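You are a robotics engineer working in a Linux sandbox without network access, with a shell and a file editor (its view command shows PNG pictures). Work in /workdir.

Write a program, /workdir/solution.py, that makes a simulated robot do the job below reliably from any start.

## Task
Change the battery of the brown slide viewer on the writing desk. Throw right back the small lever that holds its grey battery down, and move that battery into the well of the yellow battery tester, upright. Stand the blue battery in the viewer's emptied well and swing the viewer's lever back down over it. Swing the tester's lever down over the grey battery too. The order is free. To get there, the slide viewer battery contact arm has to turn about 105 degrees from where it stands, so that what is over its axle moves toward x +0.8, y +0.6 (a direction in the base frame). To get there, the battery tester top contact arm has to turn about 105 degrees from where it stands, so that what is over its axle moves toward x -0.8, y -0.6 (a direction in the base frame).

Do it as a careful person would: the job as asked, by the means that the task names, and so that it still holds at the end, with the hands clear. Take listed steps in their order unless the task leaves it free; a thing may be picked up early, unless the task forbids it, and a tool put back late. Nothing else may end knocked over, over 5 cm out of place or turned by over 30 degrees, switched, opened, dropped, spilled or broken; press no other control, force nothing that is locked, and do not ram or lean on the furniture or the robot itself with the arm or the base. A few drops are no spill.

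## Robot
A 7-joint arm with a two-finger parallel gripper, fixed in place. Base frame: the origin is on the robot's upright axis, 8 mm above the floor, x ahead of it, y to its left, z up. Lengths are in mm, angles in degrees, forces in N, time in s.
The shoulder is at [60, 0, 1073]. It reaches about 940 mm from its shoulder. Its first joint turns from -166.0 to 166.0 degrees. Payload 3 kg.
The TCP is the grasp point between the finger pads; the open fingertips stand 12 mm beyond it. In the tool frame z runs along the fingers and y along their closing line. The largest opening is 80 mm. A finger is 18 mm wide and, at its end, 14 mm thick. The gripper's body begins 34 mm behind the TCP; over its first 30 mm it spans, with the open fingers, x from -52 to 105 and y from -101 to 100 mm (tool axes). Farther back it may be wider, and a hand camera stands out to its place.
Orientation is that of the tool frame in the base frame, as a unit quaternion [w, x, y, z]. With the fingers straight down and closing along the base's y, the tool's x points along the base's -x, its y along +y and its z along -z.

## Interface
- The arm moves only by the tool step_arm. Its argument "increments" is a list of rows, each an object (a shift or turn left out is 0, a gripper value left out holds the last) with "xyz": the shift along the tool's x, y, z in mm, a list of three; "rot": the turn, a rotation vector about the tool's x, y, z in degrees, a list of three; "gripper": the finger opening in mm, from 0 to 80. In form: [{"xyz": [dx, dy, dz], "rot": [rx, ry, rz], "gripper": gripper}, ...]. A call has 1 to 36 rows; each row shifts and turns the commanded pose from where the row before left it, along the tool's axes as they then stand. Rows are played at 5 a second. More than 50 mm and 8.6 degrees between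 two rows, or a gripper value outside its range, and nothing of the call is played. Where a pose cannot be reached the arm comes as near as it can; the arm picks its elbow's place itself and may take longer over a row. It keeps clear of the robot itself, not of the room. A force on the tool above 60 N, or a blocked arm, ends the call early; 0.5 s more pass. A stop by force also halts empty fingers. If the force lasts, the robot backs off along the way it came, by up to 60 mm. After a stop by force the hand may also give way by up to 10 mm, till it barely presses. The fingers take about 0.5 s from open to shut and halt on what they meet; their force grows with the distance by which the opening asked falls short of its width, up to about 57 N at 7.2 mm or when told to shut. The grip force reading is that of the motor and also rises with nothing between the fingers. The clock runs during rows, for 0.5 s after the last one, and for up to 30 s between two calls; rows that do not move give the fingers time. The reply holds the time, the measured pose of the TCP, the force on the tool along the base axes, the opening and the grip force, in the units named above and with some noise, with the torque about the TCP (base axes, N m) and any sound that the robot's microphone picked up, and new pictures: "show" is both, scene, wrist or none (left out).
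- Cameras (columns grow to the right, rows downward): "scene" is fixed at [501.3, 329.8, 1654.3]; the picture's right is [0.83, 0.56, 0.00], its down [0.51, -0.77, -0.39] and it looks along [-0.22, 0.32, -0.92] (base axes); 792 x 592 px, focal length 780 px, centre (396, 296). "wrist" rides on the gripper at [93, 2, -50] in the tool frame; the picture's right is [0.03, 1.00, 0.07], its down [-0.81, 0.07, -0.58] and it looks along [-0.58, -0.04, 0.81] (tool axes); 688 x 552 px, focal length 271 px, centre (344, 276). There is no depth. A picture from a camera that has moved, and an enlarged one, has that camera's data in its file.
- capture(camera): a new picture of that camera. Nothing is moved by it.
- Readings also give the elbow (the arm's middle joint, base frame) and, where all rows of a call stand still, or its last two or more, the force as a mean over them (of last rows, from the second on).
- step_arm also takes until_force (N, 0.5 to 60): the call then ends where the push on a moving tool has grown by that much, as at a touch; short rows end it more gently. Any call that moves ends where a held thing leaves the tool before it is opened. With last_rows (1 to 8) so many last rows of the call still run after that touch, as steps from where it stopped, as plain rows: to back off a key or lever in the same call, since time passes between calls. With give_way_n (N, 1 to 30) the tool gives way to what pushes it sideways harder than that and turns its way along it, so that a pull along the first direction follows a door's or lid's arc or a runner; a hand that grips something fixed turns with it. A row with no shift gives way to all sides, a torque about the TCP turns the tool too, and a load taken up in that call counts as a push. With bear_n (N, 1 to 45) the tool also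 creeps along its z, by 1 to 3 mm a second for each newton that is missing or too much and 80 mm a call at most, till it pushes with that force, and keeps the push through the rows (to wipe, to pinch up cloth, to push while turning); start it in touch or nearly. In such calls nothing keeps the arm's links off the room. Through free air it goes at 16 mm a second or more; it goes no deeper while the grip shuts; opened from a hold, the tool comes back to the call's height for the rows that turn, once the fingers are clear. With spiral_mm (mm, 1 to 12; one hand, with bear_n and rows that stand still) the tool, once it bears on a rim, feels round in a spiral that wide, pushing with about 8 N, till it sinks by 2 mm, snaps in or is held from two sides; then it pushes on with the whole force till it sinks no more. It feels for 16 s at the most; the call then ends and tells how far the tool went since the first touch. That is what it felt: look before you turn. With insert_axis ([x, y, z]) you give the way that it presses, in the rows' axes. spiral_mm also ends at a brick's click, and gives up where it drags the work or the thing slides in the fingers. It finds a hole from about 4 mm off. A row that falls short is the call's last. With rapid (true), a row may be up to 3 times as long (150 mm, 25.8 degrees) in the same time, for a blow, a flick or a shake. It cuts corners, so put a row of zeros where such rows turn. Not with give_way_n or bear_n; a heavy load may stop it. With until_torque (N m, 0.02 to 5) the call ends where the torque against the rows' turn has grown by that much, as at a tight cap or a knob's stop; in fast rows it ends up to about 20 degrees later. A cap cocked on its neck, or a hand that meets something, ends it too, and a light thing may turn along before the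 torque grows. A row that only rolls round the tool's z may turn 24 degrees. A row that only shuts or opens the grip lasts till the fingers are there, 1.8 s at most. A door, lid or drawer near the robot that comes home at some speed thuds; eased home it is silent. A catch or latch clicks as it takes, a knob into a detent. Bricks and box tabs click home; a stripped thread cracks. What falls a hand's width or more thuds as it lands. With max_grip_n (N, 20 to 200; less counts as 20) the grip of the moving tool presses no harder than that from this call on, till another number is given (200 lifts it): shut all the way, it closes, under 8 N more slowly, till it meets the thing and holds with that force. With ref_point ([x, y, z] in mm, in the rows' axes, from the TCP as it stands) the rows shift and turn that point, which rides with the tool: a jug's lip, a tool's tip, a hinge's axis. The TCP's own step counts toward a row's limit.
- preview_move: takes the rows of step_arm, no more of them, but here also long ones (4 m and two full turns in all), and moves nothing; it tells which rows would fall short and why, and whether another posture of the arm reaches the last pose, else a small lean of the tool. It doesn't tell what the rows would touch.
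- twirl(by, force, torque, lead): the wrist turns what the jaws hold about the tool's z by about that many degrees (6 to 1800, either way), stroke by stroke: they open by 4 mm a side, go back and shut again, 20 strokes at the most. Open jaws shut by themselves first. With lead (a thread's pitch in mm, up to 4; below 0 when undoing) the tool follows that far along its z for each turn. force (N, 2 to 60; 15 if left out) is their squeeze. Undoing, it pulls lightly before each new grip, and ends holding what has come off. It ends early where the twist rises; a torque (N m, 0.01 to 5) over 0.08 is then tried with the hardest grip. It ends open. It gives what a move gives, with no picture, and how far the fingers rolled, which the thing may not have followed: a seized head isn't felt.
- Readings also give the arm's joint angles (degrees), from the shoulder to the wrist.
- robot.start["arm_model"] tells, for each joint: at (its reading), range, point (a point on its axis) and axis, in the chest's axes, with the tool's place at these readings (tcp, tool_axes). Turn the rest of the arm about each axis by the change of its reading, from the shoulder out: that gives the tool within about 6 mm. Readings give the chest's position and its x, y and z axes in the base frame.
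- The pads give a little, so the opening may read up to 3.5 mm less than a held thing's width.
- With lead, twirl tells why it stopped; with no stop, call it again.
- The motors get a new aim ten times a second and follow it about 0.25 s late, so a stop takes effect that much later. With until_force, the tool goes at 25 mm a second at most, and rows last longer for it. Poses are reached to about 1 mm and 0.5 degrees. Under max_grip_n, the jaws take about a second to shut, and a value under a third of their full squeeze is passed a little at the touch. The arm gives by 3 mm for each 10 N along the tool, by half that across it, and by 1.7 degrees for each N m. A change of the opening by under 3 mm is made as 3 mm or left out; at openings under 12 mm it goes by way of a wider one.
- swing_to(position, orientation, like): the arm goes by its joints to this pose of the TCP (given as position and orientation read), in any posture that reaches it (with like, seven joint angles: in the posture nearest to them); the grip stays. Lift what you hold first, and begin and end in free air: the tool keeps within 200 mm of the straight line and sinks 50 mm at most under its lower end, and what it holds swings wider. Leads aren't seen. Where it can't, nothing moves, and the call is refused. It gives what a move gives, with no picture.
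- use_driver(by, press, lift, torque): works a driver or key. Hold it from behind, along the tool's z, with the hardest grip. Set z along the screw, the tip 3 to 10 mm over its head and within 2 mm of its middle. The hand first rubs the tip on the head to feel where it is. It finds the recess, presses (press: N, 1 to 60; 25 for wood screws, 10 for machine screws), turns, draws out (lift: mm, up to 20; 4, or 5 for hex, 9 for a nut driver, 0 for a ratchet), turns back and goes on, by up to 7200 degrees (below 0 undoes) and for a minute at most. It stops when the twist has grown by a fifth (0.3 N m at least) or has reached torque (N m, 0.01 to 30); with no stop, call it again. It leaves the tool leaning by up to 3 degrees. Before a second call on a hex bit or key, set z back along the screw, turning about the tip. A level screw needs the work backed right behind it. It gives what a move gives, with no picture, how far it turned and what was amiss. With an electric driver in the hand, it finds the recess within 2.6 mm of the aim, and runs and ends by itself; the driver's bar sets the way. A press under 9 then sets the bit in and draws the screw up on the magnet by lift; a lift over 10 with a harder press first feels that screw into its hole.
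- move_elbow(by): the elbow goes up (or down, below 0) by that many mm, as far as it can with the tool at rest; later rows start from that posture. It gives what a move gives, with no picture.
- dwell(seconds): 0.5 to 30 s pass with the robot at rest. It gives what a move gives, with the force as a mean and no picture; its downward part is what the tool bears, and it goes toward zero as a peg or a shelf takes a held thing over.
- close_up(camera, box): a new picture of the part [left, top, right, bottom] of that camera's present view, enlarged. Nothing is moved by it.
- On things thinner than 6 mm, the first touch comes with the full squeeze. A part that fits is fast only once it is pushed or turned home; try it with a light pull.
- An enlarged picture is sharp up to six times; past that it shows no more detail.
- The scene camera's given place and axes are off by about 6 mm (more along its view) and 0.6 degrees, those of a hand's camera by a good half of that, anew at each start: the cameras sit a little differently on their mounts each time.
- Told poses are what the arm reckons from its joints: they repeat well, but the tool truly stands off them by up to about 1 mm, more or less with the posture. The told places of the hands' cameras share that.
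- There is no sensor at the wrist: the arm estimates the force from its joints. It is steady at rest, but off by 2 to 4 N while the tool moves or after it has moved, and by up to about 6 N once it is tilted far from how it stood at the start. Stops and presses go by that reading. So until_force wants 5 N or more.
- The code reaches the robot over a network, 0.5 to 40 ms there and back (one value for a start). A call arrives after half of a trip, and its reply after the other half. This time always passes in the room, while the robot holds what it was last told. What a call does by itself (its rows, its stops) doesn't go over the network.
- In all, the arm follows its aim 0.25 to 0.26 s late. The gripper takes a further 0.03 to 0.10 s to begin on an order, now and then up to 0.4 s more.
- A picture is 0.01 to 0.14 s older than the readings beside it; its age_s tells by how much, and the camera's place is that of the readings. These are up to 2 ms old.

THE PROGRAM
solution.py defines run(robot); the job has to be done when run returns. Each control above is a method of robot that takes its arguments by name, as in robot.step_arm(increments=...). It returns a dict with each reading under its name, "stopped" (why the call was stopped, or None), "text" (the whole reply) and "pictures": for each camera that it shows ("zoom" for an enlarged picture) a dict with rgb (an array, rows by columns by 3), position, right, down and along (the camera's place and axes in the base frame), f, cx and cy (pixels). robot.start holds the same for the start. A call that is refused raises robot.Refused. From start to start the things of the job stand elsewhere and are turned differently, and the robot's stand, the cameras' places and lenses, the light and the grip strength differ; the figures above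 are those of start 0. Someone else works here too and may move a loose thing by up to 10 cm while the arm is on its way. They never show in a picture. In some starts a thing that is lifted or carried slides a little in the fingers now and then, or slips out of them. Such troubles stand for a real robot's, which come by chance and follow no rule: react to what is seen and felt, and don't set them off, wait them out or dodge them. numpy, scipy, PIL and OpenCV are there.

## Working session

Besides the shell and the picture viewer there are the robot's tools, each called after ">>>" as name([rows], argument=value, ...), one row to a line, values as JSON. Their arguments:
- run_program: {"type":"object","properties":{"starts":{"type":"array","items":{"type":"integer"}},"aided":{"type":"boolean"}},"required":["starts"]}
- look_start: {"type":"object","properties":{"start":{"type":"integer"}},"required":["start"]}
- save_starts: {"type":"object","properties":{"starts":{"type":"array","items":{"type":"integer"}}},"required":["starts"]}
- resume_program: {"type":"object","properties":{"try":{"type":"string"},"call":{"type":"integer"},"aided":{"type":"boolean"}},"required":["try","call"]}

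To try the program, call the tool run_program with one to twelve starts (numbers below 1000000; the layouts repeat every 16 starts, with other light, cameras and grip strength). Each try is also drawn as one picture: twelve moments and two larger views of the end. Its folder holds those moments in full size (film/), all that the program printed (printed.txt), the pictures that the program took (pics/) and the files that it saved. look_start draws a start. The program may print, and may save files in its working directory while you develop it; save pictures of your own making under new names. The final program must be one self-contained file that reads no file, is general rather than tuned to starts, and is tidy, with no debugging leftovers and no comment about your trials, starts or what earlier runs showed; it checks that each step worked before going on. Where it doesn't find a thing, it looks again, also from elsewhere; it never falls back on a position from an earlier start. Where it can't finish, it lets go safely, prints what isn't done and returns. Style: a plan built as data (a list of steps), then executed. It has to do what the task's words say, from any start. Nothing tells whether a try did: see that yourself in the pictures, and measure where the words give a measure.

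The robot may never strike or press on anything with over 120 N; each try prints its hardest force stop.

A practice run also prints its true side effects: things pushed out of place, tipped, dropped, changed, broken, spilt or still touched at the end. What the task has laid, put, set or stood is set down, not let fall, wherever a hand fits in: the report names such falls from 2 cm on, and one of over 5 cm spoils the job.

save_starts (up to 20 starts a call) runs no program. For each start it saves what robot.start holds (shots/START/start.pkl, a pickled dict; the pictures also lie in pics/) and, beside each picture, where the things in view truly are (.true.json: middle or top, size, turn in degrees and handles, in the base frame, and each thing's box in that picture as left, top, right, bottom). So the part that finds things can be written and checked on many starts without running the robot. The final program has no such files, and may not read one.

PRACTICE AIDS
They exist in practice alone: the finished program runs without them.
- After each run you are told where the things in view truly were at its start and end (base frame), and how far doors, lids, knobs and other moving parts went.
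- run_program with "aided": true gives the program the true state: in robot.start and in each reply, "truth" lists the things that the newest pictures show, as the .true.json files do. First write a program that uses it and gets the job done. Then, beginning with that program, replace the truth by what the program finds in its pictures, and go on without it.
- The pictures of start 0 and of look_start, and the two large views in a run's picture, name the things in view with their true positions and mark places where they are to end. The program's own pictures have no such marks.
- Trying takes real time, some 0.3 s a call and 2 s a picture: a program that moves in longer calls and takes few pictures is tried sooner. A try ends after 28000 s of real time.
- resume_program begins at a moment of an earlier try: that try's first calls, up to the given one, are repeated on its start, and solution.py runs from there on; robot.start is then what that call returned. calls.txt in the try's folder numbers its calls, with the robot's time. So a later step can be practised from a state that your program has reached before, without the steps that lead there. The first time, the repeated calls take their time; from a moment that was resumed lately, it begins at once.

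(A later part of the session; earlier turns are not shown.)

```bash
cd /workdir && cat src/f_place.py src/g_levers.py src/h_batteries.py src/i_plan.py
```

```text
# --------------------------------------------------------------- workplace

FOUND, SEEN = 0.55, 0.45    # fit qualities that identify a thing, and that confirm it
READY, LOOSE = 32, 20       # finger openings for taking hold, and for letting go in a well

# Where to look from, in turn: farther out, to the left, and the turn of the hand.
STATIONS = ((0, 0, 0), (-130, 170, 0), (-130, -170, 0), (-40, 190, -70), (-40, -190, 70),
            (-220, 0, 0), (0, 420, 0), (0, -420, 0), (100, 100, -90), (100, -100, 90),
            (-300, 500, 0), (-300, -500, 0))


class Workplace:
    """What is known of the desk, and how to look at it and move over it."""

    def __init__(self, robot):
        self.arm = Arm(robot)
        self.camera = Camera(robot, self.arm)
        self.viewer = Device("slide viewer", VIEWER, SHUT)
        self.tester = Device("battery tester", TESTER, BACK)
        self.grey = Battery("grey battery", ANY, is_grey, seat=self.viewer)
        self.blue = Battery("blue battery", PALE, is_blue)
        self.things = self.viewer, self.tester, self.grey, self.blue
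        self.held = self.hold = None    # the battery in the fingers, and its state in the tool frame
        self.overview = None
        self.clutter = np.zeros((0, 3))     # points on whatever else stands about

        # Until a device is measured: the middle of the scene camera's view, well below the hand.
        self.desk, self.scale = self.arm.home.p[2] - 330, 1.0
        scene = robot.start["pictures"]["scene"]
        view = View(scene, *place_of(scene))
        self.centre = view.on_level(view.centre, self.desk)

    def solids(self, *apart):
        return [s for thing in self.things if thing not in apart for s in thing.solids()]

    def hand(self, pose):
        """The solids of the hand without its fingers."""
        return [*(Solid(block, *pose) for block in (PALM, *WRIST)),
                Solid(CAMERA_CASE, *pose.carry(self.camera.mount))]

    def room(self, pose, opening, obstacles, finger_obstacles):
        """What the hand has to spare at this pose, beyond a safety margin."""
        spare = []
        for parts, others, margin in ((self.hand(pose), obstacles, 3.5),
                                      (finger_solids(pose, opening), finger_obstacles, 0.5)):
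            lowest = min(part.points[:, 2].min() - part.radius for part in parts)
            spare.append(min(gap(parts, others), lowest - self.desk) - margin)
        return min(spare)

    def crowded(self, pose, opening):
        """Whether the hand meets clutter on its way down to this pose."""
        return any((part.distance(self.clutter - by * Z) < 5).sum() > 10
                   for part in self.hand(pose) + finger_solids(pose, opening) for by in (0, 30))

    def aloft(self, pose):
        """The pose, raised until the hand and its load pass over the viewer's open lever."""
        lowest = min(pose.p[2] - (62 if self.held else 12), pose.carry(self.camera.mount).p[2] - 20)
        return pose.raised(max(self.desk + 180 * self.scale + 13 - lowest, 0))

    def rise(self):
        above = self.aloft(self.arm.aim)
        if above.p[2] > self.arm.aim.p[2] + 5:
            self.arm.go(above, step=25)

    def travel(self, pose, opening=None):
        """Go over to above the pose."""
        self.rise()
        start, end = self.arm.aim, self.aloft(pose)
        path = [end]
        twists = self.arm.twist(start), self.arm.twist(end)
        if np.ptp(twists) > 100:
            halfway = (start.p + end.p) / 2
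            yaw = self.arm.bearing(halfway) + self.arm.middle_twist + np.mean(twists)
            path.insert(0, Pose(halfway, tool_axes(yaw, 10)))
        self.arm.go(*path, step=30 if self.held else 45, opening=opening)
        self.arm.lift_elbow()

    def look(self, points=None):
        view = self.camera.look(points)
        view.blockers = finger_solids(self.arm.pose, self.arm.opening) + [Solid(PALM, *self.arm.pose)]
        if self.held:
            self.held.state = self.held.carried(self.arm.pose, self.hold)
        return view

    def stereo_poses(self, target, yaw, height):
        """Two poses side by side from which the camera looks at the target toward yaw."""
        axes = tool_axes(yaw, 0)
        eye = axes @ self.camera.mount.p
        for lean in (0.55, 0.7, 0.85, 0.4, 1.0, 0.25, 1.2):
            back = lean * (height + eye[2] - target[2]) * heading(yaw)
            poses = [Pose(at_height(target - back - eye + side * axes[:, 1], height), axes)
                     for side in (-55, 55)]
            if all(map(self.arm.reaches, poses)):
                return sorted(poses, key=lambda pose: norm(pose.p - self.arm.pose.p))
        return []

    def photograph(self, poses, points=None):
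        views = []
        for pose in poses:
            self.travel(pose, opening=None if self.held else 80)
            views.append(self.look(points))
            views[-1].blockers += self.held.solids() if self.held else []
        return views

    def inspect(self, thing):
        """Measure a thing where it was last seen. Returns the views, or None if it is gone."""
        def shown(poses):
            points, hidden = thing.points(), False
            for pose, solid in itertools.product(poses, self.solids(thing, self.held)):
                hidden |= solid.hides(pose.carry(self.camera.mount).p, points)
            return min(1 - np.mean(hidden), 0.7 if isinstance(thing, Device) else 1) if poses else -1

        front = thing.yaw if isinstance(thing, Device) else self.arm.bearing(thing.middle)
        height = self.aloft(Pose(thing.middle, tool_axes(front, 0))).p[2]
        poses = max((self.stereo_poses(thing.middle, front + by, height)
                     for by in (0, -45, 45, -90, 90, 135, 180)), key=shown)
        if not poses:
            return None
        views = self.photograph(poses, thing.points())
        if (self.confirm(thing, thing.state, views)
                or self.confirm(thing, self.recognise(thing, views, thing.middle), views)):
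            return views
        return None

    def credible(self, thing, state, views):
        """Whether the colours suit this state, and no device stands in its place."""
        middle = thing.model.place(state)[0].mean(0)
        return (all(solid.distance(middle) > 2 for solid in self.solids(thing, self.grey, self.blue))
                and thing.looks_right(state, views))

    def confirm(self, thing, guess, views):
        """Whether close views bear the guess out. If so, the thing's state is noted."""
        if guess is None:
            return False
        blockers = self.solids(thing, self.held)
        rough = fit(thing.model, guess, thing.ROUGH, views, (10, 10, 6, 6, 3, 1.5), blockers)
        found = best_fit(refit(thing.model, thing.at_rest(state), thing.STEREO, views, blockers)
                         for state in (guess, rough.state))
        if found.quality < FOUND or not self.credible(thing, found.state, views):
            return False
        thing.state = found.state
        if isinstance(thing, Device):
            self.centre, self.scale = thing.middle, thing.scale
            self.desk = thing.well[2] - thing.scale * thing.model.floor
        return True

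    def recognise(self, thing, views, near):
        """The state in which two views seem to show the thing, or None."""
        others = [t.middle for t in self.things
                  if type(t) is type(thing) and t is not thing and t.state is not None]
        blockers = self.solids(thing, self.held)
        places = [spot for spot in spots(views, thing.colour, np.add(thing.HEIGHTS, self.desk))
                  if all(norm(spot - other) > thing.SIZE for other in others)]
        best, choice = SEEN, None
        for spot in sorted(places, key=lambda spot: norm(spot - near))[:40]:
            guesses = sorted(thing.guesses(spot, self.scale),
                             key=lambda guess: -sum(thing.likeness(guess, view) for view in views))
            for guess in guesses[:8]:
                found = fit(thing.model, guess, thing.ROUGH, views, (10, 6, 3, 1.5), blockers)
                merit = found.quality - (norm(spot - near) / 1000) ** 2
                if merit > best and self.credible(thing, found.state, views):
                    best, choice = merit, found.state
            if best > 0.65:
                break
        return choice

    def overviews(self, near, fresh):
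        """Pairs of wide views of the desk, from one station after the other."""
        if self.overview and not fresh:
            yield self.overview
        for out, left, by in STATIONS:
            target = near + turn(Z * self.arm.bearing(near)) @ (out, left, 0)
            poses = self.stereo_poses(target, self.arm.bearing(target) + by, self.desk + 310)
            if poses:
                self.overview = self.photograph(poses)
                yield self.overview

    def find(self, thing):
        """Measure a thing, searching the desk if need be. Returns the close views of it."""
        last, known = thing.state, thing.state is not None
        views = known and self.inspect(thing)
        if views:
            return views
        near = thing.middle if known else self.centre
        near = at_height(near, min(near[2], self.desk + 50))
        try:
            for overview in self.overviews(near, fresh=known):
                state = self.recognise(thing, overview, near)
                if state is not None:
                    thing.state = state
                    views = self.inspect(thing)
                    if views:
                        last = thing.state
                        return views
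                    thing.state = last
        finally:
            thing.state = last
        raise Failure(f"the {thing.name} is nowhere to be seen")

    def find_battery(self, battery):
        """Measure a battery: in the well where it belongs, or else wherever it is."""
        if battery.seat:
            views = self.find(battery.seat)
            battery.state = np.r_[battery.seat.well, Z, battery.seat.scale]
            found = refit(battery.model, battery.state, battery.STEREO, views, battery.seat.solids())
            if found.quality > SEEN:
                battery.state = found.state
                return
            battery.seat = None
        self.find(battery)

    def chart(self, near):
        """Note the clutter around this point. Returns places where the desk is bare."""
        middle = at_height(near, self.desk)
        poses = self.stereo_poses(middle, self.arm.bearing(middle), self.desk + 280)
        if not poses:
            return np.zeros((0, 3))
        views = self.photograph(poses)
        points, measured = relief(views, middle)
        height = points[..., 2] - self.desk
        raised = points[measured & (height > 12)]
        self.clutter = raised[np.all([s.distance(raised) > 15 for s in self.solids()], 0)]
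        flat, tint = measured & (abs(height) < 8), views[0].cues_at(points)[..., :2]
        if flat.any():
            flat &= norm(tint - np.median(tint[flat], 0)) < 0.08
        bare = distance_transform_edt(cv2.medianBlur(flat.astype(np.uint8), 7)) > 24
        return points[::8, ::8][bare[::8, ::8]]

    def track(self, thing):
        """Measure a thing from where the hand is, unless it is hidden from there."""
        view, others = self.look(thing.points()), self.solids(thing)
        if len(outline(thing.model, thing.state, view, others).index) < 20:
            return
        found = refit(thing.model, thing.state, thing.SINGLE, [view], others)
        if found.quality < SEEN:
            raise Failure(f"the {thing.name} is not where it was")
        thing.state = found.state

    def track_hold(self):
        """Measure how the battery sits in the fingers: it may have slid down, or swung."""
        battery = self.held
        battery.state = battery.carried(self.arm.pose, self.hold)
        view = self.look(np.vstack([battery.middle + 35 * STAR, battery.foot - 20 * Z + 8 * STAR]))
        tool, others = self.arm.pose, self.solids(battery)
        if self.arm.opening < 7:
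            raise Failure(f"the {battery.name} has left the fingers")

        def search(swings, slides, looseness, windows):
            moves = (Pose(tool.p - slide * Z, tool.R @ turn(Y * swing))
                     for swing, slide in itertools.product(swings, slides))
            play = battery.play(tool.p, looseness)
            return best_fit(fit(battery.model, battery.carried(move, self.hold), play,
                                [view], windows, others) for move in moves)

        found = search([0], range(-6, 18, 2), 1, (2, 1, 0.6))
        if found.quality < 0.6:
            swung = search(range(-48, 49, 8), (0, 7), 6, (7, 4, 2, 1, 0.6))
            found = swung if swung.quality > found.quality + 0.15 else found
        if found.quality < SEEN:
            raise Failure(f"the {battery.name} can't be made out in the fingers")
        battery.state = found.state
        self.hold = battery.carried(tool.inverse(), battery.state)


# ------------------------------------------------------------------ levers

def plan_stroke(place, device, goal):
    """The next turn of a lever toward goal, as (angle, pose) pairs, as long as there is room for."""
    obstacles = place.solids()
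    bodies = [s for s in place.solids(place.grey, place.blue) if s.block not in LEVER]
    rest = goal - device.angle
    least = int(np.ceil(abs(rest) / 30))
    for count, pitch in itertools.product(range(least, least + 8), range(0, 40, 3)):
        angles = np.linspace(device.angle, device.angle + rest / count, 8)
        poses = [device.lever_grip(angle, pitch + angles.max() - angle) for angle in angles]
        ends = poses[0], poses[-1]
        if (all(place.arm.reaches(pose) for pose in ends)
                and all(place.room(pose, READY, obstacles, bodies) > 1 for pose in ends)):
            return angles[-1], poses
    raise Failure(f"the hand can't get at the {device.name}'s lever")


def lever_watch(place, device):
    """The pose with the fingers around the lever from which the camera sees most of it."""
    poses = [device.lever_grip(device.angle, pitch) for pitch in range(0, 40, 3)]
    return next(filter(place.arm.reaches, poses), poses[-1])


def swing_lever(place, device, goal):
    arm = place.arm
    place.find(device)
    if abs(device.angle - goal) < LEVER_PLAY:
        return
    beyond = goal + 3 * np.sign(goal - device.angle)
    plan_stroke(place, device, beyond)
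    place.travel(lever_watch(place, device), opening=READY)
    place.track(device)
    arm.go(lever_watch(place, device).raised(30), step=25)
    place.track(device)
    arm.go(lever_watch(place, device), step=5, until_force=GUARD)
    place.track(device)
    for _ in range(12):
        angle, poses = plan_stroke(place, device, beyond)
        arm.go(poses[0], step=10, within=1.2)
        arm.grip(0)
        if not 11 < arm.opening / device.scale < 19:
            raise Failure(f"the fingers missed the {device.name}'s lever")
        arm.follow(poses[1:])
        arm.grip(READY)
        device.state[5] = np.clip(angle, SHUT, BACK)
        arm.go(lever_watch(place, device), step=10, within=2)
        place.track(device)
        if np.isclose(angle, beyond) and abs(device.angle - goal) < LEVER_PLAY:
            return
    raise Failure(f"the {device.name}'s lever stands at {device.angle:.0f} degrees")


# --------------------------------------------------------------- batteries

Grip = namedtuple("Grip", "pose opening drawback")


def placing_pose(hold, foot, yaw, up=-Z):
    """The pose that puts a held battery's foot on this point.

    Its plus end points along up, in the axes of a hand with the fingers straight down.
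    """
    axes = tool_axes(yaw, 0) @ turn_onto(hold[3:6], up)
    return Pose(foot - axes @ hold[:3], axes)


def room_from_above(place, pose, battery, opening):
    if not (place.arm.reaches(pose) and place.arm.reaches(pose.raised(120))):
        return -np.inf
    obstacles, room = place.solids(battery), np.inf
    for by in (0, 25, 60):
        if room > -3:
            room = min(room, place.room(pose.raised(by), opening, obstacles, obstacles))
    return room


def plan_seating(place, battery, hold, device, least_room):
    """The merit of standing a battery so held in the well, and the hand's best heading for it."""
    best, choice = -100, None
    for by in sorted(range(-54, 55, 6), key=abs):
        pose, merit = placing_pose(hold, device.well, device.yaw + by), -abs(by) / 30
        room = room_from_above(place, pose, battery, LOOSE) if merit > best else -np.inf
        if room > least_room:
            merit += min(room - 5, 0) - 20 * place.crowded(pose, LOOSE)
            if merit > best:
                best, choice = merit, device.yaw + by
    return best, choice


def grips(battery, front):
    """Groups of grips for the battery; all of one group end up holding it alike."""
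    if battery.up[2] > 0.8:
        tilt = turn_onto(Z, battery.up)
        for pitch, depth in itertools.product((*range(18, 43, 4), *range(10, -31, -10)), (7, 4)):
            yield [Grip(Pose(battery.top - depth * battery.up, tilt @ tool_axes(front + by, pitch)),
                        READY, abs(by) / 60) for by in sorted(range(-180, 180, 6), key=abs)]
        return
    along = yaw_of(battery.up)
    for side, pitch in itertools.product((0, 180, 90, -90), (-46, -54, 0, -20, 10, 20)):
        for depth in (25,) if side % 180 else (9, 5, 25, 38):
            point = battery.top - depth * battery.scale * battery.up + 9.7 * Z
            yield [Grip(Pose(point, tool_axes(along + side + skew, pitch)),
                        LOOSE + 6 + 0.45 * (side % 180 + abs(skew)), abs(skew) / 8)
                   for skew in ((0,) if side % 180 else range(-36, 37, 12))
                   if abs(skew) < 2.5 * min(depth, 50 - depth)]


def plan_grip(place, battery, device):
    """The best grip for taking the battery, if possible one that also suits the well."""
    front = battery.seat.yaw if battery.seat else place.arm.bearing(battery.foot)
    best, choice = -np.inf, None
    for group in grips(battery, front):
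        hold = battery.pinched(group[0].pose)
        worth = plan_seating(place, battery, hold, device, -1)[0]
        worth -= norm(group[0].pose.p - battery.middle) / 3
        for grip in group:
            merit = worth - grip.drawback
            room = room_from_above(place, grip.pose, battery, grip.opening) if merit > best else 0
            if room > 0:
                merit += min(room - 10, 0) / 2 - 200 * place.crowded(grip.pose, grip.opening)
                if merit > best:
                    best, choice = merit, grip
    if choice is None:
        raise Failure(f"the hand can't get at the {battery.name}")
    return choice


def lower(place, height):
    """Lower the held battery until its foot rests at this height. False if it stops above."""
    arm, battery = place.arm, place.held
    left = np.inf
    for _ in range(4):
        before, left = left, battery.carried(arm.pose, place.hold)[2] - height
        if left < 2 or before - left < 2:
            break
        arm.follow([arm.pose.raised(-left - 2)], step=3, until_force=TOUCH)
    place.track_hold()
    return battery.foot[2] - height < 4


def release(place, opening):
    place.arm.grip(opening)
    place.held = None
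    place.arm.go(place.arm.aim.raised(30), step=10)


def take(place, battery, grip):
    arm = place.arm
    offset = grip.pose.p - battery.top
    place.travel(grip.pose, opening=grip.opening)
    for height, options in ((35, {"step": 25}), (0, {"step": 5, "until_force": GUARD})):
        place.track(battery)
        arm.go(Pose(battery.top + offset, grip.pose.R).raised(height), within=1.5, **options)
    place.track(battery)
    ground, hold = battery.foot[2], battery.pinched(arm.pose)
    arm.grip(0)
    width = BatteryModel.LENGTH if abs(hold[4]) > 0.9 else 2 * BatteryModel.RADIUS
    if not -5 < arm.opening / battery.scale - width < 3:
        arm.grip(grip.opening)
        raise Failure(f"the fingers missed the {battery.name}")
    place.held, place.hold = battery, hold
    arm.go(arm.aim.raised(25), step=8)
    place.track_hold()
    if (hold[:3] - place.hold[:3]) @ hold[3:6] > 7 and lower(place, ground):
        release(place, grip.opening)
        raise Failure(f"the {battery.name} slid in the fingers")
    battery.seat = None


def resting_poses(place, spot):
    """Poses that stand the held battery here, or lay it with its plus end toward the robot."""
    bearing, scale = place.arm.bearing(spot), place.held.scale
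    for up, by in itertools.product(STAR[STAR @ place.hold[3:6] > 0.5], (0, 60, -30, 150, -90)):
        direction = tool_axes(bearing + by, 0) @ up
        if direction[2] > 0.5:
            yield placing_pose(place.hold, spot, bearing + by, up)
        elif direction @ heading(bearing) < -0.8:
            foot = spot + scale * (BatteryModel.RADIUS * Z - BatteryModel.LENGTH / 2 * direction)
            yield placing_pose(place.hold, foot, bearing + by, up)


def set_aside(place):
    """Put the held battery down on the bare desk, with as much room around it as can be."""
    arm, battery = place.arm, place.held
    origin = at_height(battery.middle, place.desk)
    bare = place.chart(origin)
    obstacles = np.vstack([place.clutter[::10], *(s.points for s in place.solids(battery))])

    def drawback(spot):
        return norm(spot - origin) / 4 - min(norm((obstacles - spot)[:, :2]).min(), 130)

    poses = (pose for spot in sorted(bare, key=drawback)
             for pose in resting_poses(place, at_height(spot, place.desk)))
    opening = arm.opening + 12
    for pose in poses:
        if room_from_above(place, pose, battery, opening) > -1 and not place.crowded(pose, opening):
            ground = battery.carried(pose, place.hold)[2]
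            place.travel(pose)
            battery.seat = None
            arm.go(pose.raised(25), step=20, within=1.5)
            place.track_hold()
            if lower(place, ground):
                return release(place, opening)
            break
    raise Failure(f"there is no place to put the {battery.name} down")


def seat(place, device):
    arm, battery = place.arm, place.held

    def seated(nudge=0):
        yaw = plan_seating(place, battery, place.hold, device, -3)[1]
        if yaw is None:
            set_aside(place)
            raise Failure(f"the {battery.name} needs another grip")
        return placing_pose(place.hold, device.well + nudge * heading(device.yaw), yaw)

    place.travel(seated())
    battery.seat = device
    place.track(device)
    arm.go(seated().raised(55), step=20)
    for nudge in (0, 2, -2):
        place.track(device)
        place.track_hold()
        arm.go(seated(nudge).raised(26), step=5, within=0.9, until_force=GUARD)
        if lower(place, device.well[2]) and battery.stands_in(device):
            release(place, LOOSE)
            return
        arm.go(seated().raised(55), step=10)
    raise Failure(f"the {battery.name} won't go into the {device.name}")


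# -------------------------------------------------------------------- plan

def calibrate(place):
    try:
        place.camera.calibrate()
    except Failure:
        here = place.arm.aim    # the next look gets another background
        place.travel(Pose(here.p + at_height(place.centre - here.p, 0) / 4, turn(25 * Z) @ here.R))
        raise


def survey(place, *devices):
    for device in devices:
        place.find(device)


def throw_back(place, device):
    swing_lever(place, device, BACK)


def swing_down(place, device):
    swing_lever(place, device, SHUT)


def move_battery(place, battery, device):
    place.find(device)
    if not place.held:
        place.find_battery(battery)
        if battery.stands_in(device):
            return
        if device.angle < BACK - 10:
            throw_back(place, device)
        if not battery.seat:
            place.chart(battery.middle)
        take(place, battery, plan_grip(place, battery, device))
    seat(place, device)
    place.find_battery(battery)
    if not battery.stands_in(device):
        raise Failure(f"the {battery.name} doesn't stand in the {device.name}")


def check(place, battery, device):
    place.find_battery(battery)
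    if not battery.stands_in(device):
        move_battery(place, battery, device)
    if device.angle > SHUT + LEVER_PLAY:
        swing_down(place, device)


Step = namedtuple("Step", "text action things")

PLAN = [
    Step("measure where the hand camera sits", calibrate, ()),
    Step("find the tester and the viewer", survey, ("tester", "viewer")),
    Step("throw the viewer's lever back", throw_back, ("viewer",)),
    Step("move the grey battery into the tester", move_battery, ("grey", "tester")),
    Step("stand the blue battery in the viewer", move_battery, ("blue", "viewer")),
    Step("swing the viewer's lever down", swing_down, ("viewer",)),
    Step("swing the tester's lever down", swing_down, ("tester",)),
    Step("check the tester", check, ("grey", "tester")),
    Step("check the viewer", check, ("blue", "viewer")),
]


def back_off(place):
    """Let go of anything but a battery that is still in the fingers, and rise."""
    place.arm.rest()
    if place.arm.opening < 7:
        place.held = None
    if not place.held and place.arm.opening < LOOSE - 1:
        place.arm.grip(READY)
    place.rise()


def touch_down(place):
    """Put the held battery on whatever is below it."""
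    arm = place.arm
    arm.follow([Pose(at_height(arm.aim.p, place.desk + 15), arm.aim.R)], step=5, until_force=TOUCH)
    release(place, arm.opening + 12)


def perform(place, step, troubles):
    for _ in range(ATTEMPTS):
        try:
            step.action(place, *(getattr(place, name) for name in step.things))
            return True
        except troubles as trouble:
            print(f"Trying to {step.text}: {trouble}")
            with contextlib.suppress(*troubles):
                back_off(place)
    return False


def run(robot):
    troubles = Failure, robot.Refused
    place = Workplace(robot)
    steps = list(PLAN)
    while steps and perform(place, steps[0], troubles):
        steps.pop(0)
    for let_go in (set_aside, touch_down):
        if place.held:
            with contextlib.suppress(*troubles):
                let_go(place)
    with contextlib.suppress(*troubles):
        place.travel(place.arm.home)
    print("Not done: " + "; ".join(step.text for step in steps) if steps else "Done.")
```

```bash
cd /workdir && cat dev/build.sh && sh dev/build.sh && wc -l solution.py && python -c "import solution" && cat dev/sum.py && cat dev/mkhook.py && ls dev
```

```text
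#!/bin/sh
cd /workdir; cat src/*.py > solution.py; [ "$1" = dev ] && cat dev/trace.py >> solution.py; python -c "import ast;ast.parse(open('solution.py').read())"; wc -l solution.py
1367 solution.py
1367 solution.py
import sys,glob,re,numpy as np
for d in sorted(glob.glob(f'runs/{sys.argv[1]}_start*'),key=lambda d:int(d.split('start')[1])):
    L=[l.rstrip() for l in open(d+'/printed.txt') if l.strip()]
    Q={};E={}
    for l in L:
        m=re.match(r'\s+(\d+) (\w+) (\w) q([-\d.]+) .*err (.*)',l)
        if m:
            k=m[2][:7]+m[3]; Q[k]=min(Q.get(k,1),float(m[4]))
            if m[5].startswith('[') and float(m[4])>.45:
                e=np.array(m[5].strip('[]').split(),float); E[m[3]]=np.maximum(E.get(m[3],0),abs(e))
    print(d,L[-2][:60] if len(L)>1 else '',L[-1][:70]); print('    ',' '.join(f'{k} {v}' for k,v in Q.items() if v<.62),'|',' '.join(f'{k}{v.tolist()}' for k,v in E.items()).replace(', ',','))
    for l in L:
        if l.startswith('Trying') or 'Error' in l or 'left the tool' in l or 'sound' in l: print('     ',l[:170])
import pickle,glob,sys,json
S=json.loads(sys.argv[1]); M={}
for s,sc in S.items():
    o=pickle.load(open(sorted(glob.glob(f'runs/*_start{s}/rec.pkl'))[0],'rb'))[0][2]
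    M[str([round(float(x)) for x in o['pictures']['scene']['position']])]=sc
print('''
# ---- dev fault injection
_SC=%r
_run2=run
def run(robot):
    sc=_SC[str([round(float(x)) for x in robot.start['pictures']['scene']['position']])]; print('SCENARIO',sc); st={'rows':0,'done':False}
    class W:
        start=robot.start; Refused=robot.Refused; offline=False
        def __getattr__(s,n): return getattr(robot,n)
        def step_arm(s,increments,**k):
            place=_R[-1]
            if sc[0]=='drop' and not st['done'] and len(_R)>1 and place.held is getattr(place,sc[1]):
                i=sc[2]-st['rows']; st['rows']+=len(increments)
                if i<len(increments):
                    increments=[dict(r) for r in increments]+[{'xyz':[0,0,0]} for _ in range(max(0,i+6-len(increments)))]
                    increments[i]['gripper']=24; increments[i+4]['gripper']=0; st['done']=True; print('Trying FAULT drop')
            return robot.step_arm(increments=increments,**k)
    if sc[0]=='move':
        g=globals()[sc[1]]
        def f(place,*a):
            if not st['done'] and getattr(place,sc[2]) in a[:2]:
                t=getattr(place,sc[2]); t.state=t.state.copy(); t.state[:2]+=sc[3:5]; st['done']=True; print('Trying FAULT move')
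                if isinstance(t,Device): t.state[3]+=sc[5]
                if sc[1]=='take': a=(a[0],a[1]._replace(pose=Pose(a[1].pose.p+(*sc[3:5],0),a[1].pose.R)))
            return g(place,*a)
        globals()[sc[1]]=f
    _run2(W())
'''%M)
b1.py
ba.py
ba2.py
base.py
build.sh
c1.py
cache.py
cache2.py
cl.py
d1.py
d2.py
e1.py
e2.py
e3.py
e4.py
e5.py
e6.py
ed.py
f2.py
fing.py
h1.py
h2.py
j1.py
j2.py
k1.py
k2.py
k3.py
lc.py
lw.py
m1.py
m2.py
mkhook.py
off.py
p1.py
pl.py
pl2.py
pl3.py
replay.py
s2.py
s3.py
shape.py
show.py
smoke.py
sol_011.py
sum.py
trace.py
trace_013.py
trace_014.py
v1.py
w1.py
w2.py
w3.py
w4.py
w5.py
w6.py
w7.py
w8.py
w9.py
wide.py
```

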